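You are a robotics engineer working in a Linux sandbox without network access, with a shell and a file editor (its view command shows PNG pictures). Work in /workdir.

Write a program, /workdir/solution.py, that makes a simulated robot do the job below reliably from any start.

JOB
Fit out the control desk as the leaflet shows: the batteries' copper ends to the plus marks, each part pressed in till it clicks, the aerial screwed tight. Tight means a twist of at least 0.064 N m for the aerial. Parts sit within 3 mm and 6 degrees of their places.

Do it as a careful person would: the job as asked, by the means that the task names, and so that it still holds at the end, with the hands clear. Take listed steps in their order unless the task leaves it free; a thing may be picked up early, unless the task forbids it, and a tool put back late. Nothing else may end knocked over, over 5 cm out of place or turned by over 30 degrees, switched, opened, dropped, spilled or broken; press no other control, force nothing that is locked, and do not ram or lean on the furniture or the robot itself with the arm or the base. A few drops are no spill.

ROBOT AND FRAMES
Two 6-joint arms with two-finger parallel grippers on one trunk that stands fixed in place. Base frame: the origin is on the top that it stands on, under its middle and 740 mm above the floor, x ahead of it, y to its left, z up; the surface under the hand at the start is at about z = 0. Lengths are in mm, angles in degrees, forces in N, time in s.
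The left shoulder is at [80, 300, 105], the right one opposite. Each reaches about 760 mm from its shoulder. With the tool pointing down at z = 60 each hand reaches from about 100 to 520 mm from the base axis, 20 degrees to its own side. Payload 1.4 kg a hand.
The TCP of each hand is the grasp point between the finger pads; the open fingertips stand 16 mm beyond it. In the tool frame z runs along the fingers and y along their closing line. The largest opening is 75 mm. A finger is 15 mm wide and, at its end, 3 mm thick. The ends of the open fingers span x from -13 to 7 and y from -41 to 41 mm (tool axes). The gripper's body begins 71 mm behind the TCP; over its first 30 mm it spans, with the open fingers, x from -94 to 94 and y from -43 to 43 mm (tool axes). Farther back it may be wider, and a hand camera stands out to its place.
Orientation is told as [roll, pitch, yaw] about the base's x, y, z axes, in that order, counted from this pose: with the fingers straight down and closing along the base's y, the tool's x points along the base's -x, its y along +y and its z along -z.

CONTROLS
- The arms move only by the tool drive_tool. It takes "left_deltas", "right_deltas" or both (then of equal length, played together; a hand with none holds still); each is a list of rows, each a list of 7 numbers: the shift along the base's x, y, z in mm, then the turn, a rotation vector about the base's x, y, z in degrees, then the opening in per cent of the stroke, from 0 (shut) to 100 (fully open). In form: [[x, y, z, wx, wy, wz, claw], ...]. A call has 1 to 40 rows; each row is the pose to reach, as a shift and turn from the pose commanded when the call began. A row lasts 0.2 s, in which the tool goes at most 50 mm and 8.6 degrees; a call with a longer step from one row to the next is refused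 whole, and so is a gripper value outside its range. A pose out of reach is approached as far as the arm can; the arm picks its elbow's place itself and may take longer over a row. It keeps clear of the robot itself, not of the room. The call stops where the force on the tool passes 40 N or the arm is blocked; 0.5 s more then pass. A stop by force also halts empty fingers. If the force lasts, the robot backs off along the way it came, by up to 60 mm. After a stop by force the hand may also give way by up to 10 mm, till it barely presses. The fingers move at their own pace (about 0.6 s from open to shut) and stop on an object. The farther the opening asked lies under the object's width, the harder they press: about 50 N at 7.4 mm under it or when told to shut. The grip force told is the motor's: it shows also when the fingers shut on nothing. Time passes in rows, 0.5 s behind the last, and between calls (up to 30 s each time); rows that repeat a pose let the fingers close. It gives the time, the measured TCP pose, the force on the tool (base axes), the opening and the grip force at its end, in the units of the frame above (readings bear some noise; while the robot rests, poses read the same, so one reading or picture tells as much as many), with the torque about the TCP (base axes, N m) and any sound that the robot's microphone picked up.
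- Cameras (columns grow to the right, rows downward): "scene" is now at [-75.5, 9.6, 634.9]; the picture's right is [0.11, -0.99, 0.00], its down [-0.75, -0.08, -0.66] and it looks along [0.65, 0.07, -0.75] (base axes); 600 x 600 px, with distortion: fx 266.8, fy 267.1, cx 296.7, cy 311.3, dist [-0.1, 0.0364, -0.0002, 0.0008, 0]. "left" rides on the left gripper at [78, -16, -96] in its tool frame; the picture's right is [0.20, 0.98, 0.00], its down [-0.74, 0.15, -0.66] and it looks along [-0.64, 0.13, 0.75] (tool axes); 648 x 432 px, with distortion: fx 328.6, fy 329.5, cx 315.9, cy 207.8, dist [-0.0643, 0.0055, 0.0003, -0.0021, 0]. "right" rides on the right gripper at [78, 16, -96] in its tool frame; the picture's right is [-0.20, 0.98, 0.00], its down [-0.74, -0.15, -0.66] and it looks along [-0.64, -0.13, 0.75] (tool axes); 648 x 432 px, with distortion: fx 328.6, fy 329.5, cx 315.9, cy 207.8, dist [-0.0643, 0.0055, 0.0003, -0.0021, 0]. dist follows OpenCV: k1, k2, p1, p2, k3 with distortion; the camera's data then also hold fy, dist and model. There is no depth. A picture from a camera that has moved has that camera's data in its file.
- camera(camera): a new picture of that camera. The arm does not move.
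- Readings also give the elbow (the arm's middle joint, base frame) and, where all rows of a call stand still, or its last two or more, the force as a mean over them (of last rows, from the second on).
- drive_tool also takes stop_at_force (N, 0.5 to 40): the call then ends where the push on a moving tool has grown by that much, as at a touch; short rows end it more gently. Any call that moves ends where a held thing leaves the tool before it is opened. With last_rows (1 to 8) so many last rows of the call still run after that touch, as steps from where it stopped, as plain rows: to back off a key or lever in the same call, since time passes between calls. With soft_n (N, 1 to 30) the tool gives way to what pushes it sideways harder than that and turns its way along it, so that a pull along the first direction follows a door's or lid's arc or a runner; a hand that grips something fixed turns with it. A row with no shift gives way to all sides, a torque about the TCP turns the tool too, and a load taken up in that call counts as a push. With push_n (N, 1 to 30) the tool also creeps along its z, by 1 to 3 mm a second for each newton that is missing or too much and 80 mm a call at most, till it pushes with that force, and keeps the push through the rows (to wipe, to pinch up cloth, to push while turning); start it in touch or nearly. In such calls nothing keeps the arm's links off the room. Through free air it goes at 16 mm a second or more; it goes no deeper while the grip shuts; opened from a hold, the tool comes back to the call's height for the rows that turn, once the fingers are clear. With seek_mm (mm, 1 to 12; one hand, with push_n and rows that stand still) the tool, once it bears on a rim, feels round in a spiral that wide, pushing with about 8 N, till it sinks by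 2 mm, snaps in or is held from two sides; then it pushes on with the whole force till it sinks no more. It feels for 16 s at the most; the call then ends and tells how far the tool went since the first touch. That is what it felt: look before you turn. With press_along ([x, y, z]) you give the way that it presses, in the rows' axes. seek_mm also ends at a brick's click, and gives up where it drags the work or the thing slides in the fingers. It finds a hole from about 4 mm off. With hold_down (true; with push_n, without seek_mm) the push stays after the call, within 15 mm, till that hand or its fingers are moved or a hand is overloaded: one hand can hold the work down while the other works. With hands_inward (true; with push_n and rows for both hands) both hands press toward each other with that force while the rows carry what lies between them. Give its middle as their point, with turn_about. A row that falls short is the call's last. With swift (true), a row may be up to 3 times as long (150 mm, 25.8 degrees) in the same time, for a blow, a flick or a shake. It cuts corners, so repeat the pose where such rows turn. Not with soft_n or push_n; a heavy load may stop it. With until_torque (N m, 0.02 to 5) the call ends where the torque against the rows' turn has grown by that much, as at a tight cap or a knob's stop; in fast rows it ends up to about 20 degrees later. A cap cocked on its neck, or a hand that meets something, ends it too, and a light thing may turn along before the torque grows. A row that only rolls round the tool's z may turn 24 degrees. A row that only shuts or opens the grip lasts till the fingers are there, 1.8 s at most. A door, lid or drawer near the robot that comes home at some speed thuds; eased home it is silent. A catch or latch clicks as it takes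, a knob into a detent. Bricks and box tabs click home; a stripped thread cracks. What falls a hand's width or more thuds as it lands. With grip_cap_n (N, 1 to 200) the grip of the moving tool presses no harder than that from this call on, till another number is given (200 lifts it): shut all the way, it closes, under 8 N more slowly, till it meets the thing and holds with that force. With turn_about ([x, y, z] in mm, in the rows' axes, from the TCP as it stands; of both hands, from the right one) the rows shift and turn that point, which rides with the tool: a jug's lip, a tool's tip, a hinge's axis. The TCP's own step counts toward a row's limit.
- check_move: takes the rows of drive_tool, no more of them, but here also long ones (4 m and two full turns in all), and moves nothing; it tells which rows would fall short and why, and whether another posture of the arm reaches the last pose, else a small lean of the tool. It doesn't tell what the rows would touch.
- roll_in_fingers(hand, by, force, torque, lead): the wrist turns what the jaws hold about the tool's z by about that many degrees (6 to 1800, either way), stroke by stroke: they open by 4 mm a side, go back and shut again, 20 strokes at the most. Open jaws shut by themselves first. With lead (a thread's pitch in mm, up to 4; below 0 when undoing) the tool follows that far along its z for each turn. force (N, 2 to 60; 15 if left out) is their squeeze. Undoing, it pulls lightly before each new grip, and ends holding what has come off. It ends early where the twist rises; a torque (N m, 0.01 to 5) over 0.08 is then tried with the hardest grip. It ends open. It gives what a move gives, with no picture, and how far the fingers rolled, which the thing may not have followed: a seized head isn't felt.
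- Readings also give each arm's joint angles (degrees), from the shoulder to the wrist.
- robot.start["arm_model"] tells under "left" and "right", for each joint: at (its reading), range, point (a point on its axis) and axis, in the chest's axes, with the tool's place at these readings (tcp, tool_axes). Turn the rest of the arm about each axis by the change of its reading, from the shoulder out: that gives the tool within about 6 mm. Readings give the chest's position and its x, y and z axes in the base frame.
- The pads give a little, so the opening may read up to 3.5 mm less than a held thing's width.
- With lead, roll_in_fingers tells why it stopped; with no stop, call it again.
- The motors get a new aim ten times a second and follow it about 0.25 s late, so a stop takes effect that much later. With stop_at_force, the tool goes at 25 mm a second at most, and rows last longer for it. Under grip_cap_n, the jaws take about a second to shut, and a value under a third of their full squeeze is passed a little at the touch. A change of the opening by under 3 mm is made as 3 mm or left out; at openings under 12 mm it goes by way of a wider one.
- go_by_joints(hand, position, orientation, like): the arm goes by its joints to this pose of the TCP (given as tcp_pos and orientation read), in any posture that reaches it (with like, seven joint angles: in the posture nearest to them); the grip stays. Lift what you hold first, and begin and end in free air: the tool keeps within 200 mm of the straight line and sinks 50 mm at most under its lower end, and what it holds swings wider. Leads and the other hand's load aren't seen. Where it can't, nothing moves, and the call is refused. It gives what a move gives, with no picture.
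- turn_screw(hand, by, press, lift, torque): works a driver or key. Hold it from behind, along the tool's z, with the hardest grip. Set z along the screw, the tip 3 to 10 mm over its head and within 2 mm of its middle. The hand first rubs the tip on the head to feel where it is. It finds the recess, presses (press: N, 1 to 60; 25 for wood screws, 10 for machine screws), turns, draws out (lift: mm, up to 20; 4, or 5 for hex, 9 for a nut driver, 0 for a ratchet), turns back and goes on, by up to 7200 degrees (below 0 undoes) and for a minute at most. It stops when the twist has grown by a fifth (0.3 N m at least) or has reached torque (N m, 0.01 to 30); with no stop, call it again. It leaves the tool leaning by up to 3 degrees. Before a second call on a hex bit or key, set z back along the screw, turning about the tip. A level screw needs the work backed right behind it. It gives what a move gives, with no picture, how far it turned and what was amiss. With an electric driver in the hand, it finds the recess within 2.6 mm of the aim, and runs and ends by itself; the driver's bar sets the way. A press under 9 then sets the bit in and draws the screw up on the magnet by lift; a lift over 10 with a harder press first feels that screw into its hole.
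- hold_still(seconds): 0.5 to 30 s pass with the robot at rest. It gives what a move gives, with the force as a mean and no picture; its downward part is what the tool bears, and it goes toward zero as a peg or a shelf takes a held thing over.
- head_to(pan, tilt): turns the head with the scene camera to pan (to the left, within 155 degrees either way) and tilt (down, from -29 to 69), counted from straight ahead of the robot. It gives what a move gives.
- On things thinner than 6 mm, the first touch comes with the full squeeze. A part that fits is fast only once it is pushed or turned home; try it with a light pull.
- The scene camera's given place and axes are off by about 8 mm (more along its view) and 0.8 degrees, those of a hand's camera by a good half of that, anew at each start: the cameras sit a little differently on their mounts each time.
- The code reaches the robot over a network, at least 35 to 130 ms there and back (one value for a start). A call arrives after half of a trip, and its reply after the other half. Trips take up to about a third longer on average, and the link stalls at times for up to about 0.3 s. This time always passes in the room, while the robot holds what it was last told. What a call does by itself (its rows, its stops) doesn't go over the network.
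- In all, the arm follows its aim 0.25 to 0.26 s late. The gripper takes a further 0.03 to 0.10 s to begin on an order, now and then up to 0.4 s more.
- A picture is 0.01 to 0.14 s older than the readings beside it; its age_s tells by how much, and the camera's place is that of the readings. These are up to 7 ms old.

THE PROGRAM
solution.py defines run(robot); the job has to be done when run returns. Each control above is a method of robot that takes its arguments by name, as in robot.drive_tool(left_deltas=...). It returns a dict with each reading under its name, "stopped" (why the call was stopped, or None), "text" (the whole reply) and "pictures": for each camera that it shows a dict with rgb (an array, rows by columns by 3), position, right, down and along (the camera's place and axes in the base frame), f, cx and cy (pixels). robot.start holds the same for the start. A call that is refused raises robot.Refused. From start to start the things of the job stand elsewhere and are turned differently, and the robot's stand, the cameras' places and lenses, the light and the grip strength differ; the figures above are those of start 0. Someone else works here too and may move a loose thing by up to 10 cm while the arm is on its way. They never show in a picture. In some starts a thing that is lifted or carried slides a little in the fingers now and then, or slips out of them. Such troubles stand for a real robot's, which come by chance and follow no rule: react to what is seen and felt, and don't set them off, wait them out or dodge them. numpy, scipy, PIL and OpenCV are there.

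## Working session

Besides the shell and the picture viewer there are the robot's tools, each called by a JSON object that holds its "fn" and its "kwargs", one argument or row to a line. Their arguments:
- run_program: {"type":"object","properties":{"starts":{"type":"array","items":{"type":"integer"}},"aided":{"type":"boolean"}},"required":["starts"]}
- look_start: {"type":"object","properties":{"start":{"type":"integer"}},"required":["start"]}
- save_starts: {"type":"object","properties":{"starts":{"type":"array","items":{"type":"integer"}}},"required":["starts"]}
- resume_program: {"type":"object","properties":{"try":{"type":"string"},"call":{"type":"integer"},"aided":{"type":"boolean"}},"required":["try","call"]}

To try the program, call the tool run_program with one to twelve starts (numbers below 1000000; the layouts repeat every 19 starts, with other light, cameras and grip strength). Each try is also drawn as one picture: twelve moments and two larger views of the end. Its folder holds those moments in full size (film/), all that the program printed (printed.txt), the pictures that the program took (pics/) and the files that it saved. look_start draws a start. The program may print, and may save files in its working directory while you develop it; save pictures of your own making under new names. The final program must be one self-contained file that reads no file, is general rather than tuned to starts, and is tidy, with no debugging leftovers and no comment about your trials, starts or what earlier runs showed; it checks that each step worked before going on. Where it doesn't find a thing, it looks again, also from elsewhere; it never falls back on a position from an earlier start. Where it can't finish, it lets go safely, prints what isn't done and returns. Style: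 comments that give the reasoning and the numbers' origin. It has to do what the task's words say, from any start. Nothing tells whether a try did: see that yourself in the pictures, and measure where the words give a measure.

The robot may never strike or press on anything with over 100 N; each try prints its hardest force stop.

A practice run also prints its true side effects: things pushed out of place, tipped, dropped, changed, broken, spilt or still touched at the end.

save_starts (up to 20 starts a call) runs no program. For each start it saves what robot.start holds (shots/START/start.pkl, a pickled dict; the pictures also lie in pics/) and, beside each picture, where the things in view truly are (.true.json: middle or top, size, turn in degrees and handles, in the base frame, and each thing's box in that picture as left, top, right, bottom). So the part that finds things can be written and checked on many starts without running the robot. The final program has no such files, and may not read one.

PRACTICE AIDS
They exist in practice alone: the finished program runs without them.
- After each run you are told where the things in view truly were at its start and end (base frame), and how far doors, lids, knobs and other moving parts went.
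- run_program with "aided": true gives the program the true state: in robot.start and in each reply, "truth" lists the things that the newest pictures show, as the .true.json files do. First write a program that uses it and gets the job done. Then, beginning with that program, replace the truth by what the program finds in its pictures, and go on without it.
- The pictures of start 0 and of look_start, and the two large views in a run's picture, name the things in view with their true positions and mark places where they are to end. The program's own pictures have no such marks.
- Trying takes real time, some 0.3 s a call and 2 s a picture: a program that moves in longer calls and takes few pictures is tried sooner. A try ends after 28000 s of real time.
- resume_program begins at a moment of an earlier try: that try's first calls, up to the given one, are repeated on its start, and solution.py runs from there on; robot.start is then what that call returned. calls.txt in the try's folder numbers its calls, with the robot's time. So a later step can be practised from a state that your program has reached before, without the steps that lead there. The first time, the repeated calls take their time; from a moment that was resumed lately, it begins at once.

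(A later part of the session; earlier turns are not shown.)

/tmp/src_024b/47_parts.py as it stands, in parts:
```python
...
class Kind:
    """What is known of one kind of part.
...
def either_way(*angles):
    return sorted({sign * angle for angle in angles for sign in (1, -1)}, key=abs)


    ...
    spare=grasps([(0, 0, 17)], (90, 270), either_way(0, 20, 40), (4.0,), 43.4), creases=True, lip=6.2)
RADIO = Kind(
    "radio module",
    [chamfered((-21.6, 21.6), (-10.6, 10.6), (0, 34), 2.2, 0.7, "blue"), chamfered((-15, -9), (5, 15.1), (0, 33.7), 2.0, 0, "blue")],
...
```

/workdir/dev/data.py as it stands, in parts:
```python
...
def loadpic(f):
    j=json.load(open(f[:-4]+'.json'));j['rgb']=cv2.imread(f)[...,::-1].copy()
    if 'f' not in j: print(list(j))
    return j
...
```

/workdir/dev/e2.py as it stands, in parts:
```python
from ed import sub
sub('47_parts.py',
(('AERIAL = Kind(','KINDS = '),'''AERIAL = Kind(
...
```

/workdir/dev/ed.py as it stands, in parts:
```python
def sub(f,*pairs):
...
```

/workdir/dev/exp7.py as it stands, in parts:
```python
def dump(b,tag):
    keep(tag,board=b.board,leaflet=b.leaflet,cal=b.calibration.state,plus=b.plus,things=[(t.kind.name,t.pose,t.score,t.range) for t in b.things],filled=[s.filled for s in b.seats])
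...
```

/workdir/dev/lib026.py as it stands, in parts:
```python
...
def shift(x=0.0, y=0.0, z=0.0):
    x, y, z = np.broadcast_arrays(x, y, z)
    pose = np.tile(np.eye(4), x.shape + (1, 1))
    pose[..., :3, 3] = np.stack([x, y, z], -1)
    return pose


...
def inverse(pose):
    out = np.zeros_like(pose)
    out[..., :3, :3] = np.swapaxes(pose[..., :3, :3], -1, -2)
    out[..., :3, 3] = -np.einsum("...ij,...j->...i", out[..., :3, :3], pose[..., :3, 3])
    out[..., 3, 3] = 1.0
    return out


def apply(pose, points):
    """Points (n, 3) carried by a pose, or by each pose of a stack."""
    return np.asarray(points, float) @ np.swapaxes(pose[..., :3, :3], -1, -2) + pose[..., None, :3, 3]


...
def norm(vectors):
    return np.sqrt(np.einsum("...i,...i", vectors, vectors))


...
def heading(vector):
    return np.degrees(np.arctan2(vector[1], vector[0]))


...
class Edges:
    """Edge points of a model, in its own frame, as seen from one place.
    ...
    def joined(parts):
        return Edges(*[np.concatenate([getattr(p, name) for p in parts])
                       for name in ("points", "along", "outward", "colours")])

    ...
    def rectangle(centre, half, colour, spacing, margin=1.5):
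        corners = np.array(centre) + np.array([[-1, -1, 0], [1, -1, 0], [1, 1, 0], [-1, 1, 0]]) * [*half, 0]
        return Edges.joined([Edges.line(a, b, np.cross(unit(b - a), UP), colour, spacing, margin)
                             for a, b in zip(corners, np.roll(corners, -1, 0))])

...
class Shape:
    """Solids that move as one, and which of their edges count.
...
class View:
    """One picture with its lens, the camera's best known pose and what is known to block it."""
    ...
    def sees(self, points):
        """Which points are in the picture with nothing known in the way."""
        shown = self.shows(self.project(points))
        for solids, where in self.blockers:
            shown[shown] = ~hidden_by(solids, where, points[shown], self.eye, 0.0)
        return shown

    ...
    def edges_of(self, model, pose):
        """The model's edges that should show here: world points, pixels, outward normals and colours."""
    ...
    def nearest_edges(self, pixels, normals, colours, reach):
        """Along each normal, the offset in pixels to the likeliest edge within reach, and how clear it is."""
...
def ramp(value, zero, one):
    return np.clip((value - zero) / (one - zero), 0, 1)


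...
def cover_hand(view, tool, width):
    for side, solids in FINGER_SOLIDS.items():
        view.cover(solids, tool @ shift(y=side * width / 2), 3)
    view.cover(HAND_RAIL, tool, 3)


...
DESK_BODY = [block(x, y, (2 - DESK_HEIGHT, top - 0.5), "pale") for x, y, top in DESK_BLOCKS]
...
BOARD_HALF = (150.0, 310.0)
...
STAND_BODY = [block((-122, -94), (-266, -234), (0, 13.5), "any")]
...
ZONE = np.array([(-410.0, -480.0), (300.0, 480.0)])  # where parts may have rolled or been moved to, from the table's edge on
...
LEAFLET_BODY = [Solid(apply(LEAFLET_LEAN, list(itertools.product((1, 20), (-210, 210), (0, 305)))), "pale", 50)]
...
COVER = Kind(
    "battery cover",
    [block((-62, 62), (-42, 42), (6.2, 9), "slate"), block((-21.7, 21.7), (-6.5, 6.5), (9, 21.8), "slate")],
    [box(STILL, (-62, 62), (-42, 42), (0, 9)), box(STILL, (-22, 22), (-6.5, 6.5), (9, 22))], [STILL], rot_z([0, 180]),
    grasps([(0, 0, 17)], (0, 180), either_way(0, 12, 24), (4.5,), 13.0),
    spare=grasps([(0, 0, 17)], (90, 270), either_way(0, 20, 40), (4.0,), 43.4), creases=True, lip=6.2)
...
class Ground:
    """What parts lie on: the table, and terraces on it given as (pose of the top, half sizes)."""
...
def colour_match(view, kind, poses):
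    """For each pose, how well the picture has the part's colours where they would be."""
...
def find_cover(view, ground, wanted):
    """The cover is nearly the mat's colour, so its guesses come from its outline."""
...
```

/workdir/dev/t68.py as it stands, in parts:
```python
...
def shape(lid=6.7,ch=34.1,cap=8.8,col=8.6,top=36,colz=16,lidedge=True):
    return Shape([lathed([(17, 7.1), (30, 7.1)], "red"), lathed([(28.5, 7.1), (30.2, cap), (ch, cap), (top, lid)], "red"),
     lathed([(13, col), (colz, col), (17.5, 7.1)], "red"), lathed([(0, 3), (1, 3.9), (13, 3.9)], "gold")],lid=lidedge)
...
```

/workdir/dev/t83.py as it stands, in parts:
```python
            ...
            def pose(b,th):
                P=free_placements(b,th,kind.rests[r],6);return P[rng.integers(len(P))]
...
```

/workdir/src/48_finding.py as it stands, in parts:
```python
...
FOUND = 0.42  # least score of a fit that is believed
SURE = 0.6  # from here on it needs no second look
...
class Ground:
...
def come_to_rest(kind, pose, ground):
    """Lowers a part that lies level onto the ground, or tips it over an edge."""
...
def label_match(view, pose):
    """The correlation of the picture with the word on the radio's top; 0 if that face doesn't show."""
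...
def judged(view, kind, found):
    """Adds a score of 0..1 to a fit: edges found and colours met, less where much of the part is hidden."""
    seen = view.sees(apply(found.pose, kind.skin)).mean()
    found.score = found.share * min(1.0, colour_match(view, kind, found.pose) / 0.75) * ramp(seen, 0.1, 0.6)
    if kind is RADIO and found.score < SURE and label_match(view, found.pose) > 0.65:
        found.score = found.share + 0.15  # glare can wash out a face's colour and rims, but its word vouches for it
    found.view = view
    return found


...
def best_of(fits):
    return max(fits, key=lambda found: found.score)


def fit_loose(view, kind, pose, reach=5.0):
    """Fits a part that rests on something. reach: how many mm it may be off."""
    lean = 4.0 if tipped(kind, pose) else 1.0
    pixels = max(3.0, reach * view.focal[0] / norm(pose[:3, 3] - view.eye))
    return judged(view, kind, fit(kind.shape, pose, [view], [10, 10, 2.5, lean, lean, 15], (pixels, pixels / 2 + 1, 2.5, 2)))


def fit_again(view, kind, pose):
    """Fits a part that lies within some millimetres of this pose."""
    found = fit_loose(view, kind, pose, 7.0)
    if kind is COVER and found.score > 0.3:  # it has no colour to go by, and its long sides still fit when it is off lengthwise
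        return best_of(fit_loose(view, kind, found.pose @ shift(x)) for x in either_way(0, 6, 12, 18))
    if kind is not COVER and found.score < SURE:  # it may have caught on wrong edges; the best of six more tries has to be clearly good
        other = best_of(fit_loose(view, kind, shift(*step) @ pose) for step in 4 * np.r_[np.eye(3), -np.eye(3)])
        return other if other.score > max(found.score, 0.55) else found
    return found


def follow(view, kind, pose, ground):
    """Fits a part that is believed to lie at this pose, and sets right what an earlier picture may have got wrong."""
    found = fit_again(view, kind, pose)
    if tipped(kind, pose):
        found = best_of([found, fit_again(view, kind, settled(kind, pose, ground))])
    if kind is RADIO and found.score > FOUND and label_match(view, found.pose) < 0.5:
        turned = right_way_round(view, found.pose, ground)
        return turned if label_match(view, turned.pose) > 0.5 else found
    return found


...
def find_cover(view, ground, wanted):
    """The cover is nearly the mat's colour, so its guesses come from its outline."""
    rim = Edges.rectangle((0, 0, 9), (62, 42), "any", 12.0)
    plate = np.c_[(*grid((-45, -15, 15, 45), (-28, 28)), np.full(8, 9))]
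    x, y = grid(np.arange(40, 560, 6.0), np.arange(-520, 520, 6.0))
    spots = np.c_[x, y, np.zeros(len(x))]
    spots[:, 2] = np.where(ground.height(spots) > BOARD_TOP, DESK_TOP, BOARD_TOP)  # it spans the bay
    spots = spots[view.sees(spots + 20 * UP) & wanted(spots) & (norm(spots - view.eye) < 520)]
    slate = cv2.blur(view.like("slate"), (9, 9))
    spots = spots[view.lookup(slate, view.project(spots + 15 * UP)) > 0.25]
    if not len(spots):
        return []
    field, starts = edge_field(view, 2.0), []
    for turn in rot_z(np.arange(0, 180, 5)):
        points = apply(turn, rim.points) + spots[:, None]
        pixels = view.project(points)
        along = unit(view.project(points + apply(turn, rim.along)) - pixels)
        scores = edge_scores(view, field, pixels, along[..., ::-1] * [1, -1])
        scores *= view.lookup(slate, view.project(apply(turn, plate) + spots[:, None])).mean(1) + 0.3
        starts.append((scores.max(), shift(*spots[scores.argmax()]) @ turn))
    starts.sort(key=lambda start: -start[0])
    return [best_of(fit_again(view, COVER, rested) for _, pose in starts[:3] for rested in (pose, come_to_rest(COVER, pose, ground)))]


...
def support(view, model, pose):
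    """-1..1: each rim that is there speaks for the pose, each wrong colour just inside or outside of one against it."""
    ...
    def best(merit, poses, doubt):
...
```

```bash
cd /workdir/dev; cat > cv.py <<'EOF'
from data import *
V=pickle.load(open('/workdir/dev/coverviews.pkl','rb'))
def mkview(d):
    v=View(loadpic(d['file']),d['pose'],d['bal']);cover_hand(v,d['tool'],d['w'])
    v.blockers=[(DESK_BODY,d['desk']),(STAND_BODY,d['board']),(LEAFLET_BODY,d['leaflet'])];v.n=d['n'];return v
def ground(d): return Ground((d['board'],BOARD_HALF))
def wanted(d,v): return lambda pts:(abs(apply(inverse(d['board']),pts)[:,:2]-ZONE.mean(0))<np.ptp(ZONE,axis=0)/2).all(1)&v.sees(pts)
def err(d,pose):
    c=apply(pose,[COVER.middle])[0];a=(heading(pose[:2,0])-heading(d['truth'][:2,0])+90)%180-90
    return norm((c-d['truth'][:3,3])[:2]),abs(a),c[2]-d['truth'][2,3]
def feats(v,pose):
    pts,px,nm,col=v.edges_of(COVER.shape,pose)
    if len(px)==0: return 0,0,0,0
    f,c=v.nearest_edges(px,nm,col,2);e=c*ramp(abs(f),1.4,.6);loc=apply(inverse(pose),pts);h=(abs(loc[:,:2])<(30,15)).all(1)
    return e[~h].sum()/max((~h).sum(),1),e[h].sum()/max(h.sum(),1),(~h).sum(),h.sum()
EOF
cat > t96.py <<'EOF'
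from cv import *
import multiprocessing as mp,time
def one(i):
    d=V[i];v=mkview(d);t=time.process_time();F=find_cover(v,ground(d),wanted(d,v));t=time.process_time()-t
    shown=v.sees(apply(d['truth']@shift(*-COVER.middle),COVER.skin)).mean();dist=norm(d['truth'][:3,3]-v.eye)
    if not F: return dict(i=i,score=0,shown=shown,dist=dist,t=t)
    f=F[0];return dict(i=i,score=f.score,share=f.share,pose=f.pose,err=err(d,f.pose),feats=feats(v,f.pose),cm=colour_match(v,COVER,f.pose),shown=shown,dist=dist,t=t)
if __name__=='__main__':
    with mp.Pool(2) as P_: R=P_.map(one,range(len(V)),8)
    pickle.dump(R,open(sys.argv[1],'wb'))
EOF
time python3 t96.py cov_old.pkl
```

```text
Still running in the background as job /tmp/bash_jobs.1000/90135d548e3c (pid 15867).
```

```bash
cd /workdir/dev; cat > t97.py <<'EOF'
from cv import *
R=pickle.load(open(sys.argv[1],'rb'))
print('mean t',np.mean([r['t'] for r in R]))
def cls(r):
    if r['score']==0: return 'none'
    e=r['err'];return 'good' if e[0]<9 and e[1]<5 else 'near' if e[0]<45 else 'false'
for r in R: r['c']=cls(r)
for c in ('good','near','false'):
    S=np.array([r['score'] for r in R if r['c']==c]);print(c,len(S),np.histogram(S,[0,.2,.3,.42,.5,.55,.6,.65,.7,.8,1.1])[0])
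vis=[r for r in R if r['shown']>.6 and r['dist']<400];print('visible',len(vis),{c:sum(r['c']==c and r['score']>.42 for r in vis) for c in ('good','near','false')})
if len(sys.argv)>2:
  for c in ('false','near','good'):
    print(c)
    for r in sorted([r for r in R if r['c']==c and r['score']>.42],key=lambda r:-r['score'] if c!='good' else r['feats'][1])[:28]:
        d=V[r['i']];print(r['i'],d['run'],d['n'],d['tag'],'%.2f'%r['score'],'cm %.2f'%r['cm'],np.round(r['feats'],2).tolist(),np.array(r['err']),'%.2f %.0f'%(r['shown'],r['dist']))
EOF
python3 t97.py cov_old.pkl 1
```

```text
mean t 1.0057093896378784
good 250 [  0   0   0   0   5   3  14  24  96 108]
near 77 [ 2  4 11 21  8  6  5  5  8  7]
false 993 [372 370 146  54  32  13   3   3   0   0]
visible 231 {'good': np.int64(188), 'near': np.int64(22), 'false': np.int64(4)}
false
735 024_start109 2 cal 0.67 cm 0.89 [0.84, 0.37, 210.0, 102.0] [333.3  44.3  -1.2] 0.21 462
299 023_start100 36 None 0.66 cm 0.93 [0.82, 0.42, 174.0, 95.0] [375.9   2.2  -2.7] 0.02 394
153 021_start82 2 cal 0.66 cm 0.73 [0.8, 0.47, 208.0, 102.0] [48.7  1.1  5.7] 0.65 423
396 023_start88 37 None 0.64 cm 0.76 [0.84, 0.22, 234.0, 102.0] [503.7  78.2  -1.9] 0.00 608
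913 024_start99 16 None 0.64 cm 0.90 [0.85, 0.14, 196.0, 72.0] [498.9   0.3   0.5] 0.00 633
290 023_start100 19 None 0.63 cm 0.96 [0.8, 0.37, 162.0, 102.0] [434.6   0.5  -0.6] 0.11 399
1275 031_start129 33 None 0.59 cm 0.67 [0.8, 0.68, 225.0, 64.0] [514.4  49.9 -10.2] 0.00 614
300 023_start100 37 None 0.59 cm 0.82 [0.7, 0.14, 236.0, 62.0] [475.4  80.7  -2.4] 0.00 516
1271 031_start129 21 None 0.58 cm 0.68 [0.75, 0.43, 201.0, 90.0] [529.1  53.5  -8.4] 0.00 407
1298 031_start131 35 None 0.58 cm 0.84 [0.69, 0.27, 179.0, 64.0] [273.6  86.9   1. ] 0.11 456
640 024_start107 36 None 0.57 cm 0.76 [0.74, 0.27, 205.0, 102.0] [502.8  77.    0.2] 0.00 615
1100 025_start117 2 cal 0.57 cm 0.99 [0.72, 0.52, 184.0, 102.0] [319.9   0.7  -0.2] 0.57 319
302 023_start100 41 None 0.57 cm 0.76 [0.64, 0.49, 205.0, 95.0] [214.4  23.2   2.1] 0.00 621
1018 025_start113 30 None 0.57 cm 0.93 [0.77, 0.3, 153.0, 102.0] [298.6   7.4  -0.1] 0.00 555
660 024_start108 20 None 0.57 cm 0.69 [0.8, 0.31, 156.0, 102.0] [372.3   5.2   3.1] 0.00 606
257 021_start87 2 cal 0.56 cm 0.90 [0.75, 0.14, 279.0, 97.0] [152.4  89.2   7.9] 0.24 298
60 021_start78 23 None 0.56 cm 0.66 [0.79, 0.35, 190.0, 99.0] [435.   88.1  -2.1] 0.00 622
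1284 031_start131 3 cal 0.56 cm 0.82 [0.64, 0.46, 204.0, 102.0] [224.5  89.1  -3.8] 0.98 476
462 023_start91 22 None 0.55 cm 0.57 [0.86, 0.48, 157.0, 90.0] [514.8  50.1   6.9] 0.00 587
641 024_start107 39 None 0.55 cm 0.82 [0.79, 0.1, 168.0, 90.0] [348.7  74.9   6.5] 0.00 426
693 024_start108 63 None 0.55 cm 0.74 [0.69, 0.16, 315.0, 102.0] [145.4   1.2   2.6] 0.33 288
766 024_start109 52 None 0.54 cm 0.74 [0.85, 0.12, 195.0, 72.0] [472.4  35.3  -3.5] 0.00 606
661 024_start108 21 None 0.54 cm 0.76 [0.68, 0.28, 188.0, 96.0] [278.2   2.9  -5.1] 0.00 541
430 023_start90 3 cal 0.54 cm 0.76 [0.63, 0.45, 177.0, 102.0] [330.4  53.9  -1.6] 0.22 451
954 025_start110 21 None 0.54 cm 0.69 [0.8, 0.33, 138.0, 102.0] [526.3  49.7  -5. ] 0.00 602
953 025_start110 20 None 0.54 cm 0.79 [0.72, 0.33, 193.0, 90.0] [296.6  54.5   1.3] 0.08 401
960 025_start110 33 None 0.54 cm 0.61 [0.81, 0.46, 164.0, 102.0] [503.7  50.    5.4] 0.00 586
333 023_start105 2 cal 0.53 cm 0.76 [0.62, 0.39, 283.0, 92.0] [234.   80.7   0.1] 0.43 468
near
1318 031_start131 55 None 0.92 cm 0.83 [0.97, 0.84, 185.0, 102.0] [ 9.7  0.3 -3.4] 0.89 280
75 021_start78 46 None 0.89 cm 0.86 [0.96, 0.8, 236.0, 102.0] [10.2  0.4 -3.7] 0.89 280
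1316 031_start131 53 None 0.87 cm 0.97 [0.99, 0.65, 224.0, 102.0] [ 9.3  0.1 -3.5] 0.70 307
83 021_start78 54 None 0.87 cm 0.83 [0.91, 0.85, 278.0, 68.0] [ 9.6  0.7 -3. ] 0.79 292
337 023_start105 6 cal 0.82 cm 0.86 [0.86, 0.74, 305.0, 102.0] [14.4  0.6 -2. ] 0.98 451
806 024_start94 3 cal 0.81 cm 0.93 [0.94, 0.72, 109.0, 102.0] [ 9.2  0.3 -1.6] 0.65 418
1050 025_start115 6 cal 0.80 cm 0.76 [0.8, 0.87, 315.0, 102.0] [22.1  0.1 -2.3] 1.00 467
580 024_start102 6 cal 0.79 cm 0.81 [0.79, 0.79, 248.0, 102.0] [12.1  0.2 -1.3] 0.83 450
543 023_start97 5 cal 0.78 cm 0.79 [0.76, 0.89, 263.0, 102.0] [14.7  0.5 -2.5] 0.90 455
1070 025_start116 5 cal 0.74 cm 0.78 [0.74, 0.75, 244.0, 102.0] [17.2  0.4 -3. ] 0.86 444
1093 025_start116 40 None 0.74 cm 0.98 [0.76, 0.72, 294.0, 102.0] [12.1  0.4 -4.8] 0.89 326
1233 031_start127 1 cal 0.72 cm 0.91 [0.71, 0.78, 230.0, 102.0] [10.7  0.7 -2.8] 0.86 402
518 023_start94 6 cal 0.72 cm 0.79 [0.74, 0.78, 276.0, 69.0] [12.1  0.4 -3.2] 0.65 394
46 021_start78 5 cal 0.72 cm 0.77 [0.73, 0.69, 247.0, 102.0] [18.9  0.7 -3.4] 0.87 444
230 021_start85 41 None 0.71 cm 0.89 [0.85, 0.49, 288.0, 102.0] [11.9  1.1  0.1] 0.97 402
104 021_start79 30 None 0.70 cm 0.72 [0.8, 0.58, 233.0, 102.0] [ 9.9  0.1 -7.3] 0.78 264
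22 021_start77 6 cal 0.69 cm 0.75 [0.69, 0.77, 315.0, 102.0] [15.9  0.5 -2.1] 1.00 476
116 021_start80 9 None 0.67 cm 0.64 [0.77, 0.85, 159.0, 87.0] [ 9.1  0.2 -2.6] 0.65 353
1196 025_start120 42 None 0.66 cm 0.98 [0.72, 0.63, 191.0, 84.0] [10.4  0.6  3.2] 0.67 397
129 021_start81 1 cal 0.65 cm 0.93 [0.69, 0.69, 315.0, 102.0] [10.3  0.4 -0.9] 1.00 458
455 023_start91 7 None 0.64 cm 0.99 [0.83, 0.21, 272.0, 102.0] [12.5  0.1  9.9] 0.87 308
107 021_start79 37 hover 0.63 cm 0.91 [0.8, 0.44, 119.0, 102.0] [15.8  0.3  1.5] 0.73 181
1190 025_start120 32 None 0.62 cm 0.84 [0.83, 0.38, 111.0, 73.0] [28.1 89.9 -3.5] 0.46 262
562 024_start101 6 cal 0.62 cm 0.71 [0.73, 0.77, 315.0, 102.0] [15.2  1.6 -2.9] 0.95 375
984 025_start111 35 None 0.61 cm 0.85 [0.88, 0.1, 159.0, 80.0] [24.  88.5  3.7] 0.48 348
522 023_start94 10 None 0.59 cm 0.71 [0.68, 0.3, 271.0, 38.0] [11.6  0.6 -3.8] 0.56 315
669 024_start108 29 None 0.58 cm 0.98 [0.66, 0.17, 246.0, 49.0] [29.8 89.7 -7.7] 0.52 283
1197 025_start120 43 None 0.57 cm 0.80 [0.85, 0.33, 107.0, 63.0] [28.6 89.7 -1.8] 0.43 262
good
874 024_start98 2 cal 0.52 cm 0.96 [0.59, 0.36, 189.0, 74.0] [7.6 2.2 5.4] 0.84 364
412 023_start89 9 None 0.78 cm 0.92 [0.96, 0.4, 158.0, 66.0] [7.5 0.4 1.9] 0.52 274
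41 021_start77 45 hover 0.76 cm 0.99 [0.99, 0.46, 137.0, 102.0] [ 8.2  0.6 -1.6] 0.79 184
406 023_start89 3 cal 0.65 cm 0.97 [0.88, 0.48, 170.0, 54.0] [5.4 2.  8.1] 0.49 364
1109 025_start117 21 None 0.77 cm 0.95 [0.94, 0.49, 181.0, 95.0] [1.5 0.2 1.8] 0.78 279
362 023_start106 3 cal 0.80 cm 0.84 [0.94, 0.49, 241.0, 102.0] [4.3 0.2 6. ] 0.83 334
256 021_start87 1 cal 0.51 cm 0.98 [0.54, 0.5, 315.0, 102.0] [2.3 2.3 2.8] 1.00 385
102 021_start79 24 None 0.75 cm 0.93 [0.91, 0.5, 185.0, 102.0] [1.  0.2 2.7] 0.81 287
261 021_start87 6 cal 0.59 cm 0.92 [0.66, 0.5, 294.0, 102.0] [1.5 0.1 6.3] 0.95 388
900 024_start98 46 None 0.51 cm 0.90 [0.64, 0.51, 152.0, 68.0] [6.7 0.4 1.3] 0.46 228
703 024_start108 73 None 0.64 cm 0.98 [0.7, 0.53, 202.0, 102.0] [1.5 1.9 6.7] 0.78 188
494 023_start92 46 hover 0.76 cm 0.94 [0.92, 0.54, 182.0, 102.0] [ 3.   0.6 -1.3] 0.87 181
555 023_start97 33 hover 0.85 cm 0.76 [0.99, 0.56, 152.0, 74.0] [ 6.2  0.8 -1.9] 0.83 177
875 024_start98 3 cal 0.65 cm 0.91 [0.71, 0.56, 258.0, 102.0] [1.6 0.4 2.4] 0.89 332
872 024_start96 55 hover 0.80 cm 0.99 [0.99, 0.57, 143.0, 102.0] [ 7.9  0.9 -1.1] 0.79 177
712 024_start108 82 None 0.76 cm 0.97 [0.88, 0.57, 189.0, 102.0] [2.6 0.1 2.6] 0.76 187
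1207 025_start120 57 None 0.70 cm 0.99 [0.79, 0.58, 307.0, 102.0] [ 2.9  0.2 -1.1] 0.98 343
471 023_start91 43 hover 0.84 cm 0.99 [1.0, 0.58, 157.0, 92.0] [ 2.   0.4 -1.4] 0.81 178
724 024_start108 94 None 0.75 cm 0.97 [0.84, 0.58, 192.0, 102.0] [2.8 0.1 2.6] 0.78 190
207 021_start84 33 hover 0.80 cm 0.99 [0.99, 0.59, 137.0, 102.0] [ 7.6  0.5 -1.7] 0.79 174
16 021_start76 37 hover 0.76 cm 0.99 [0.87, 0.59, 226.0, 95.0] [ 5.5  0.  -1.4] 0.94 181
106 021_start79 36 None 0.85 cm 0.95 [0.95, 0.59, 225.0, 102.0] [2.  0.  3.7] 0.94 261
963 025_start110 38 None 0.62 cm 0.76 [0.66, 0.59, 210.0, 102.0] [2.3 0.9 1.9] 0.79 346
730 024_start108 100 None 0.71 cm 0.98 [0.78, 0.59, 267.0, 102.0] [2.4 0.1 3.3] 0.92 194
700 024_start108 70 None 0.67 cm 0.98 [0.72, 0.6, 283.0, 102.0] [2.2 0.1 3.1] 0.94 199
190 021_start83 37 hover 0.81 cm 0.91 [1.0, 0.6, 127.0, 99.0] [9.  0.8 1.5] 0.78 176
360 023_start106 1 cal 0.61 cm 0.93 [0.65, 0.6, 315.0, 102.0] [1.2 2.4 3. ] 1.00 392
448 023_start90 41 hover 0.80 cm 0.75 [1.0, 0.6, 129.0, 102.0] [7.2 0.5 0.2] 0.78 179
```

```bash
cd /workdir/dev; cat > /tmp/e.py <<'EOF'
from ed import sub
sub('48_finding.py',
("""    if kind is RADIO and found.score < SURE and label_match""","""    if kind is COVER:  # a corner of the mat or a shadow can pass for its plate, but has no handle
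        found.score *= ramp(support(view, COVER_HANDLE, found.pose), 0.05, 0.6)
    if kind is RADIO and found.score < SURE and label_match"""),
("""    if kind is COVER and found.score > 0.3:  # it has no colour to go by, and its long sides still fit when it is off lengthwise
        return best_of(fit_loose(view, kind, found.pose @ shift(x)) for x in either_way(0, 6, 12, 18))
""","""    if kind is COVER and found.share > 0.35:
        # It has no colour to go by. Its long sides still fit when it is off lengthwise, and its shadow's when it is off sideways.
        for steps in (shift(x=np.array(either_way(6, 12, 18))), shift(y=np.array(either_way(7, 14)))):
            found = best_of([found, *[fit_loose(view, kind, found.pose @ step) for step in steps]])
"""),
("""    if kind is RADIO and found.score > FOUND and label_match(view, found.pose) < 0.5:""",
"""    if kind is COVER and found.score < 0.75:
        return best_of([found, *find_cover(view, ground, lambda spots: norm(spots - pose[:3, 3]) < 45)])
    if kind is RADIO and found.score > FOUND and label_match(view, found.pose) < 0.5:"""),
("""    rim = Edges.rectangle((0, 0, 9), (62, 42), "any", 12.0)
""","""    rim = Edges.joined([Edges.rectangle((0, 0, 9), (62, 42), "any", 12.0), Edges.rectangle((0, 0, 21.8), (21.7, 6.5), "any", 8.0)])
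"""),
("""    return [best_of(fit_again(view, COVER, rested) for _, pose in starts[:3] for rested in (pose, come_to_rest(COVER, pose, ground)))]
""","""    fits = [fit_loose(view, COVER, rested, 7.0) for _, pose in starts[:4] for rested in (pose, come_to_rest(COVER, pose, ground))]
    return [best_of(fit_again(view, COVER, best.pose) for best in {best_of(fits), max(fits, key=lambda found: found.share)})]
"""))
sub('47_parts.py',("""RADIO = Kind(
""","""COVER_HANDLE = Shape(COVER.shape.solids[1:], creases=True)
RADIO = Kind(
"""))
EOF
PYTHONPATH=.:$PYTHONPATH python3 /tmp/e.py; grep -n "def either_way" -A3 ../src/10_geometry.py; python3 build.py; (time python3 t96.py cov_new.pkl) 2>&1 | tail -5; python3 t97.py cov_new.pkl 1
```

```text
Still running in the background as job /tmp/bash_jobs.1000/f5c00069a5df (pid 15950).
```

```bash
cat /tmp/bash_jobs.1000/f5c00069a5df/stdout | cut -c1-130 | awk '/^false$/{k=0} /^near$/{k=0} /^good$/{k=0} {k++; if (k<22) print}'; cat /tmp/bash_jobs.1000/f5c00069a5df/stderr
```

```text
real	10m59.914s
user	21m34.023s
sys	0m7.001s
mean t 0.958548702987121
good 259 [  0   1   2   2  10   6  14  26  88 110]
near 67 [10 12  9  2  1  0  3 10 15  5]
false 991 [700 201  68  17   4   1   0   0   0   0]
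visible 231 {'good': np.int64(194), 'near': np.int64(19), 'false': np.int64(0)}
false
1275 031_start129 33 None 0.58 cm 0.67 [0.78, 0.78, 225.0, 63.0] [514.4  49.9 -10.5] 0.00 614
462 023_start91 22 None 0.54 cm 0.58 [0.75, 0.67, 99.0, 90.0] [517.6  49.6  10.2] 0.00 587
153 021_start82 2 cal 0.54 cm 0.76 [0.62, 0.57, 152.0, 102.0] [51.8  1.6  6. ] 0.65 423
1100 025_start117 2 cal 0.53 cm 0.98 [0.72, 0.53, 183.0, 102.0] [320.4   0.   -0.5] 0.57 319
1298 031_start131 35 None 0.51 cm 0.77 [0.61, 0.55, 225.0, 102.0] [237.   87.1  -7.5] 0.11 456
405 023_start89 2 cal 0.50 cm 0.58 [0.63, 0.68, 131.0, 102.0] [157.8  18.3   3.7] 0.75 406
1005 025_start113 3 cal 0.47 cm 0.49 [0.75, 0.71, 102.0, 102.0] [303.3   5.6   5.3] 0.54 350
363 023_start106 4 cal 0.47 cm 0.94 [0.42, 0.6, 55.0, 99.0] [58.6 90.   3.5] 0.25 293
304 023_start100 43 None 0.47 cm 0.60 [0.57, 0.66, 138.0, 102.0] [197.9  24.    8.2] 0.00 605
959 025_start110 32 None 0.46 cm 0.67 [0.75, 0.67, 85.0, 84.0] [515.5  50.1  -0. ] 0.00 602
735 024_start109 2 cal 0.46 cm 0.78 [0.75, 0.45, 216.0, 102.0] [408.1  54.9  -0.7] 0.21 462
302 023_start100 41 None 0.46 cm 0.78 [0.61, 0.52, 201.0, 92.0] [211.7  23.2   3.1] 0.00 621
960 025_start110 33 None 0.46 cm 0.61 [0.6, 0.61, 172.0, 95.0] [496.2  49.8  -3.2] 0.00 586
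664 024_start108 24 None 0.46 cm 0.72 [0.53, 0.57, 220.0, 97.0] [80.7 14.7  7.7] 0.89 557
1117 025_start118 3 cal 0.45 cm 0.69 [0.48, 0.61, 172.0, 102.0] [420.2   6.9   2.6] 0.00 413
1261 031_start129 3 cal 0.45 cm 0.64 [0.76, 0.51, 197.0, 102.0] [471.6  57.1   1.1] 0.02 390
101 021_start79 17 None 0.45 cm 0.51 [0.77, 0.61, 117.0, 102.0] [125.6  89.4   4.9] 0.00 477
1270 031_start129 20 None 0.43 cm 0.65 [0.6, 0.75, 203.0, 66.0] [515.3  50.5 -11.8] 0.00 613
904 024_start99 3 cal 0.43 cm 0.52 [0.76, 0.58, 95.0, 102.0] [392.    7.7   7.8] 0.00 416
73 021_start78 44 None 0.43 cm 0.66 [0.52, 0.58, 152.0, 102.0] [574.4  89.3  13. ] 0.00 420
near
1318 031_start131 55 None 0.92 cm 0.83 [0.97, 0.84, 185.0, 102.0] [ 9.6  0.3 -3.5] 0.89 280
75 021_start78 46 None 0.89 cm 0.86 [0.96, 0.79, 236.0, 102.0] [10.2  0.4 -3.7] 0.89 280
1316 031_start131 53 None 0.87 cm 0.97 [0.99, 0.65, 224.0, 102.0] [ 9.4  0.1 -3.4] 0.70 307
83 021_start78 54 None 0.85 cm 0.82 [0.91, 0.76, 278.0, 68.0] [ 9.3  0.6 -3.9] 0.79 292
337 023_start105 6 cal 0.83 cm 0.86 [0.87, 0.75, 305.0, 102.0] [16.4  0.4 -2.8] 0.98 451
1050 025_start115 6 cal 0.80 cm 0.76 [0.79, 0.87, 315.0, 102.0] [20.2  0.  -1.6] 1.00 467
543 023_start97 5 cal 0.78 cm 0.80 [0.76, 0.9, 262.0, 102.0] [13.6  0.5 -2. ] 0.90 455
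237 021_start86 6 cal 0.78 cm 0.88 [0.85, 0.69, 309.0, 102.0] [13.8  0.6 -1.9] 0.98 445
404 023_start89 1 cal 0.78 cm 0.96 [0.77, 0.87, 194.0, 102.0] [12.1  2.6 -4.3] 0.81 420
849 024_start96 6 cal 0.77 cm 0.79 [0.79, 0.82, 315.0, 102.0] [16.5  0.2 -1.7] 1.00 477
1008 025_start113 6 cal 0.77 cm 0.91 [0.78, 0.85, 239.0, 96.0] [ 9.6  0.4 -1.4] 0.76 392
190 021_start83 37 hover 0.76 cm 0.91 [1.0, 0.59, 127.0, 99.0] [9.  0.8 1.6] 0.78 176
494 023_start92 46 hover 0.75 cm 0.87 [0.8, 0.69, 145.0, 102.0] [13.8  0.5 -1.8] 0.87 181
474 023_start92 3 cal 0.75 cm 0.75 [0.77, 0.73, 243.0, 102.0] [9.2 0.3 1. ] 0.83 421
1070 025_start116 5 cal 0.74 cm 0.78 [0.74, 0.74, 244.0, 102.0] [16.9  0.4 -2.8] 0.86 444
1093 025_start116 40 None 0.74 cm 0.97 [0.77, 0.72, 294.0, 102.0] [12.1  0.4 -4.8] 0.89 326
1099 025_start117 1 cal 0.74 cm 0.96 [0.77, 0.77, 277.0, 102.0] [10.8  1.5 -1.9] 0.94 390
785 024_start92 3 cal 0.73 cm 0.74 [0.77, 0.69, 242.0, 102.0] [9.8 0.4 0.7] 0.81 421
518 023_start94 6 cal 0.72 cm 0.79 [0.74, 0.77, 276.0, 69.0] [13.1  0.4 -3.7] 0.65 394
46 021_start78 5 cal 0.70 cm 0.77 [0.72, 0.79, 246.0, 102.0] [10.6  0.6  0.1] 0.87 444
good
362 023_start106 3 cal 0.55 cm 0.84 [0.95, 0.45, 243.0, 102.0] [2.9 0.2 5. ] 0.83 334
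41 021_start77 45 hover 0.57 cm 0.99 [0.99, 0.48, 137.0, 102.0] [ 8.2  0.6 -1.6] 0.79 184
266 021_start87 15 None 0.52 cm 0.99 [0.72, 0.51, 271.0, 102.0] [0.9 0.6 0.4] 0.92 319
258 021_start87 3 cal 0.57 cm 0.99 [0.8, 0.51, 240.0, 102.0] [2.  0.  4.7] 0.81 331
261 021_start87 6 cal 0.49 cm 0.92 [0.66, 0.52, 294.0, 102.0] [2.4 0.1 6.9] 0.95 388
712 024_start108 82 None 0.51 cm 0.97 [0.68, 0.55, 189.0, 102.0] [3.2 4.9 2.3] 0.76 187
907 024_start99 6 cal 0.49 cm 0.86 [0.59, 0.56, 229.0, 102.0] [3.8 1.2 2.9] 0.87 504
703 024_start108 73 None 0.52 cm 0.98 [0.63, 0.56, 201.0, 102.0] [2.  2.6 4.1] 0.78 188
875 024_start98 3 cal 0.59 cm 0.90 [0.7, 0.56, 258.0, 102.0] [2.5 0.3 1.9] 0.89 332
1207 025_start120 57 None 0.63 cm 0.99 [0.79, 0.56, 307.0, 102.0] [ 2.9  0.2 -1. ] 0.98 343
16 021_start76 37 hover 0.68 cm 0.99 [0.87, 0.56, 226.0, 95.0] [ 5.4  0.  -1.4] 0.94 181
1235 031_start127 3 cal 0.54 cm 0.82 [0.73, 0.56, 169.0, 69.0] [3.7 4.3 6.4] 0.57 353
471 023_start91 43 hover 0.76 cm 0.99 [1.0, 0.57, 157.0, 92.0] [ 2.   0.4 -1.4] 0.81 178
171 021_start82 40 hover 0.74 cm 0.99 [0.96, 0.58, 143.0, 100.0] [0.5 0.1 1.2] 0.78 178
704 024_start108 74 None 0.82 cm 0.98 [0.98, 0.59, 205.0, 55.0] [2.7 0.1 1.7] 0.57 283
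872 024_start96 55 hover 0.75 cm 0.99 [0.96, 0.59, 140.0, 102.0] [ 8.4  0.9 -1. ] 0.79 177
455 023_start91 7 None 0.72 cm 0.99 [0.83, 0.59, 271.0, 102.0] [ 4.4  0.5 -3.1] 0.87 308
207 021_start84 33 hover 0.78 cm 0.99 [0.99, 0.59, 137.0, 102.0] [ 7.6  0.5 -1.7] 0.79 174
730 024_start108 100 None 0.68 cm 0.98 [0.77, 0.6, 267.0, 102.0] [2.4 0.1 3.2] 0.92 194
700 024_start108 70 None 0.65 cm 0.98 [0.74, 0.6, 283.0, 102.0] [2.2 0.1 3.1] 0.94 199
```

```bash
cd /workdir; ls; ls dev | head -150; ls dev/src; wc -l solution.py dev/final_candidate_026.py; diff <(cat dev/final_candidate_026.py) solution.py | wc -l
```

```text
dev
pics
runs
shots
solution.py
src
start0
v
C0.pkl
C1.pkl
ba0.py
ba1.py
badhovers.pkl
base0.py
build.py
campose.pkl
caps.pkl
caps1.pkl
caps2.pkl
chk.py
cl.sh
cov_new.pkl
cov_old.pkl
coverviews.pkl
cv.py
data.py
devtools.py
e1.py
e2.py
e3.py
e4.py
ed.py
exp1.py
exp10.py
exp11.py
exp2.py
exp3.py
exp4.py
exp5.py
exp6.py
exp7.py
exp8.py
exp9.py
fg.py
fg2.py
final_candidate_021.py
final_candidate_026.py
flag.py
handmodel.py
kc.pkl
kc.py
kc2.py
kin0.py
layouts.py
lg.sh
lib.py
lib018.py
lib021b.py
lib025.py
lib026.py
mock.py
mont.py
own.pkl
plan_view.py
plugs.pkl
probe.pkl
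probe2.pkl
probe3.pkl
probe4.pkl
pv.py
radios.pkl
radioviews.pkl
seg.sh
seqs.py
shape_aerial.pkl
shape_arming.pkl
shape_battery.pkl
shape_cover.pkl
shape_joystick.pkl
shape_radio.pkl
shape_trim.pkl
shapefit.py
sol020.py
src_v1
t1.py
t10.py
t11.py
t12.py
t13.py
t14.py
t15.py
t16.py
t17.py
t18.py
t19.py
t2.py
t20.py
t21.py
t22.py
t23.py
t24.py
t25.py
t26.py
t27.py
t28.py
t29.py
t3.py
t30.py
t31.py
t32.py
t33.py
t34.py
t35.py
t36.py
t37.py
t38.py
t39.py
t4.py
t40.py
t41.py
t42.py
t43.py
t44.py
t45.py
t46.py
t47.py
t48.py
t49.py
t5.py
t50.py
t51.py
t52.py
t53.py
t54.py
t55.py
t56.py
t57.py
t58.py
t59.py
t6.py
t60.py
t61.py
t62.py
t63.py
t64.py
t65.py
t66.py
t67.py
t68.py
t69.py
t7.py
t70.py
t71.py
t72.py
t73.py
t74.py
t75.py
t76.py
  2778 solution.py
  2717 dev/final_candidate_026.py
  5495 total
88ls: cannot access 'dev/src': No such file or directory
```

```bash
cd /workdir; ls -la src; diff dev/final_candidate_026.py solution.py
```

```text
total 184
drwxr-xr-x 2 agent agent  4096 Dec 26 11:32 .
drwxr-xr-x 9 agent agent  4096 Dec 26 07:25 ..
-rw-r--r-- 1 agent agent  6486 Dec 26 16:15 10_geometry.py
-rw-r--r-- 1 agent agent  7128 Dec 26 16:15 20_shapes.py
-rw-r--r-- 1 agent agent  1823 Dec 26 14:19 25_colours.py
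-rw-r--r-- 1 agent agent 10939 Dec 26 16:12 30_vision.py
-rw-r--r-- 1 agent agent  3572 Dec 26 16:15 40_hand.py
-rw-r--r-- 1 agent agent  8169 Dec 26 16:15 45_desk.py
-rw-r--r-- 1 agent agent  2970 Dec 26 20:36 46_room.py
-rw-r--r-- 1 agent agent  8922 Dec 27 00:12 47_parts.py
-rw-r--r-- 1 agent agent 17909 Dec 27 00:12 48_finding.py
-rw-r--r-- 1 agent agent  4714 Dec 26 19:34 50_space.py
-rw-r--r-- 1 agent agent  9253 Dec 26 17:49 55_arm.py
-rw-r--r-- 1 agent agent  9532 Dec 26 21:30 60_bench.py
-rw-r--r-- 1 agent agent 12162 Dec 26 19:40 65_planning.py
-rw-r--r-- 1 agent agent  8524 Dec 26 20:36 70_surveying.py
-rw-r--r-- 1 agent agent  9189 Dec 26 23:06 75_handling.py
-rw-r--r-- 1 agent agent 11592 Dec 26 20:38 78_fitting.py
-rw-r--r-- 1 agent agent  4473 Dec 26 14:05 79_screwing.py
-rw-r--r-- 1 agent agent  4461 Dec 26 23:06 80_job.py
1480a1481
>         self.moment = np.array(reply[self.hand + "_moment"])  #DEV
1560a1562
>         log("    ease miss", gap(self.tool, tool))  #DEV
1643a1646
>         log("scene", desk, board_score, desk_score)  #DEV
1782a1786
>             log("    doubt", kind.name, thing.place, found.score, colour_match(view, kind, thing.pose))  #DEV
1793a1798
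>         log("    found", kind.name, place, "up", found.pose[2, :3], round(found.score, 2), [t.kind.name for t in rivals])  #DEV
2090a2096
>             log("  desk", gap(bench.desk, seen.pose), seen.share, seen.count, "mount", mounted)  #DEV
2154a2161
>         log("scene again", desk, score)  #DEV
2202a2210
>             keep("hover", view=view, kind=kind.name, pose=thing.pose, width=arm.width, tool=arm.tool)  #DEV
2208a2217
>             log("   hover", kind.name, thing.place, "moved", changes[costs.argmin()], "cost", costs.min(), "score", thing.score, "rise", thing.rise)  #DEV
2222a2232
>             log("   short", gap(arm.tool, tool), self.bench.board[:3, 3], self.bench.leaflet[:3, 3], heading(self.bench.leaflet[:2, 0]))  #DEV
2255a2266,2267
>         log("   load", gap(arm.in_hand, in_hand), "support", score, "w", arm.width, "moved" * moved)  #DEV
>         keep("load", view=view, kind=kind.name, pose=arm.tool @ in_hand, width=arm.width, tool=arm.tool)  #DEV
2320a2333
>             log("   down", gap(pose, arm.tool @ arm.in_hand), "as planned" * as_planned)  #DEV
2391a2405
>         log("   desk", gap(bench.desk, seen.pose), seen.share, seen.count)  #DEV
2404a2419
>         keep("lineup", view=view, kind=arm.load.kind.name, pose=arm.load.pose, desk=desk, width=arm.width, tool=arm.tool)  #DEV
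2418a2434
>         log("   aim", aside)  #DEV
2430a2447
>         log("   touch", gap(desk @ local, arm.load.pose), "of", seat.depth, "z", arm.tool[2, 3])  #DEV
2460a2478
>             log("   chance", chance)  #DEV
2467a2486
>                 log("   pressed", seen)  #DEV
2503a2523,2524
>         log("   seated", gap(desk @ seat.local, found.pose), found.share, colour_match(view, seat.kind, found.pose))  #DEV
>         keep("seated", view=view, kind=seat.kind.name, pose=found.pose, desk=desk, width=arm.width, tool=arm.tool)  #DEV
2521a2543
>         log("PRESS", name, arm.hand, hold, costs.min())  #DEV
2591a2614
>             log("   stroke", turned, self.turned, "M", arm.moment * 1000, "F", arm.force, "w", arm.width, arm.sounds)  #DEV
2645a2669
>                 log("SURVEY", self.bench.plus, [int(self.bench.wanting(kind)) for kind in KINDS], self.bench.board[:2, 3], heading(self.bench.board[:2, 0]))  #DEV
2666a2691,2692
>             keep("noplan", seat=bench.seats.index(seat), things=[(t.kind.name, t.pose, t.score, t.range) for t in bench.things], board=bench.board, leaflet=bench.leaflet, cal=bench.calibration.__dict__, leeway=bench.leeway, failures=bench.failures, mishaps=bench.mishaps)  #DEV
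>             log("NOPLAN", [(t.place, t.pose[2, :3], round(t.score, 2)) for t in bench.loose(seat.kind)], bench.board[:3, 3], bench.leaflet[:3, 3], heading(bench.leaflet[:2, 0]))  #DEV
2671a2698
>         log("PLAN", seat.kind.name, plan.thing.place, plan.arm.hand, plan.hold, plan.cost, plan.stopover is not None)  #DEV
2690a2718
>                 log("SETBACK", setback)  #DEV
2706a2735
>     robot = Spy(robot)  #DEV
2717a2747,2778
>     print("t", robot.t, "cpu %.0f" % _time.process_time(), "pics", robot.pics)  #DEV
> 
> 
> import pickle as _pickle, time as _time, json as _json
> np.set_printoptions(precision=1, suppress=True, linewidth=220)
> _LOG = open("dev.txt", "w")
> def log(*a):
>     print(*[round(float(x), 2) if isinstance(x, (float, np.floating)) else x for x in a], file=_LOG); _LOG.flush()
> _KEEP = open("keep.pkl", "wb")
> def keep(tag, **k):
>     """dumps records; Views are stored without their pixels (pics/ has them, in order)"""
>     def slim(v):
>         if isinstance(v, View):
>             return dict(n=v.picture.get("n"), cam=v.picture.get("cam"), pose=v.pose, balance=v.balance)
>         return v
>     _pickle.dump((tag, {a: slim(b) for a, b in k.items()}), _KEEP); _KEEP.flush()
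> class Spy:
>     def __init__(s, robot):
>         s.r = robot; s.start = robot.start; s.Refused = robot.Refused; s.n = 0; s.pics = 0; s.truth = list(robot.start.get("truth", [])); s.t = 0
>     def __getattr__(s, name):
>         def call(**k):
>             r = getattr(s.r, name)(**k); s.n += 1
>             if "truth" in r: s.truth = r["truth"]
>             if name == "camera":
>                 s.pics += 1; r["pictures"][k["camera"]].update(n=s.pics, cam=k["camera"]); log(f"  #{s.n} pic {s.pics} {k['camera']}"); return r
>             h = k.get("hand") or ("left" if "left_deltas" in k else "right" if "right_deltas" in k else s.__dict__.get("h", "left")); s.h = h
>             extra = [l for l in r["text"].split("\n") if not l.startswith(("left_", "right_", "time", "chest", "head", "left joints", "right joints")) and l.strip()]
>             s.t = r.get("time", s.t)
>             log(f"  #{s.n} {name[:5]} {h[0]}", *[f"{len(b)}r {np.round(b[-1], 1)}" if "deltas" in a else f"{a}={b}" for a, b in k.items() if a != "hand"], "t", r.get("time"),
>                 *[np.array(r[h + "_" + a]) for a in ("tcp_pos", "orientation", "wrist_force", "gripper_width")] if "time" in r else [], *(["!!"] + extra if extra else []))
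>             return r
>         return call
```

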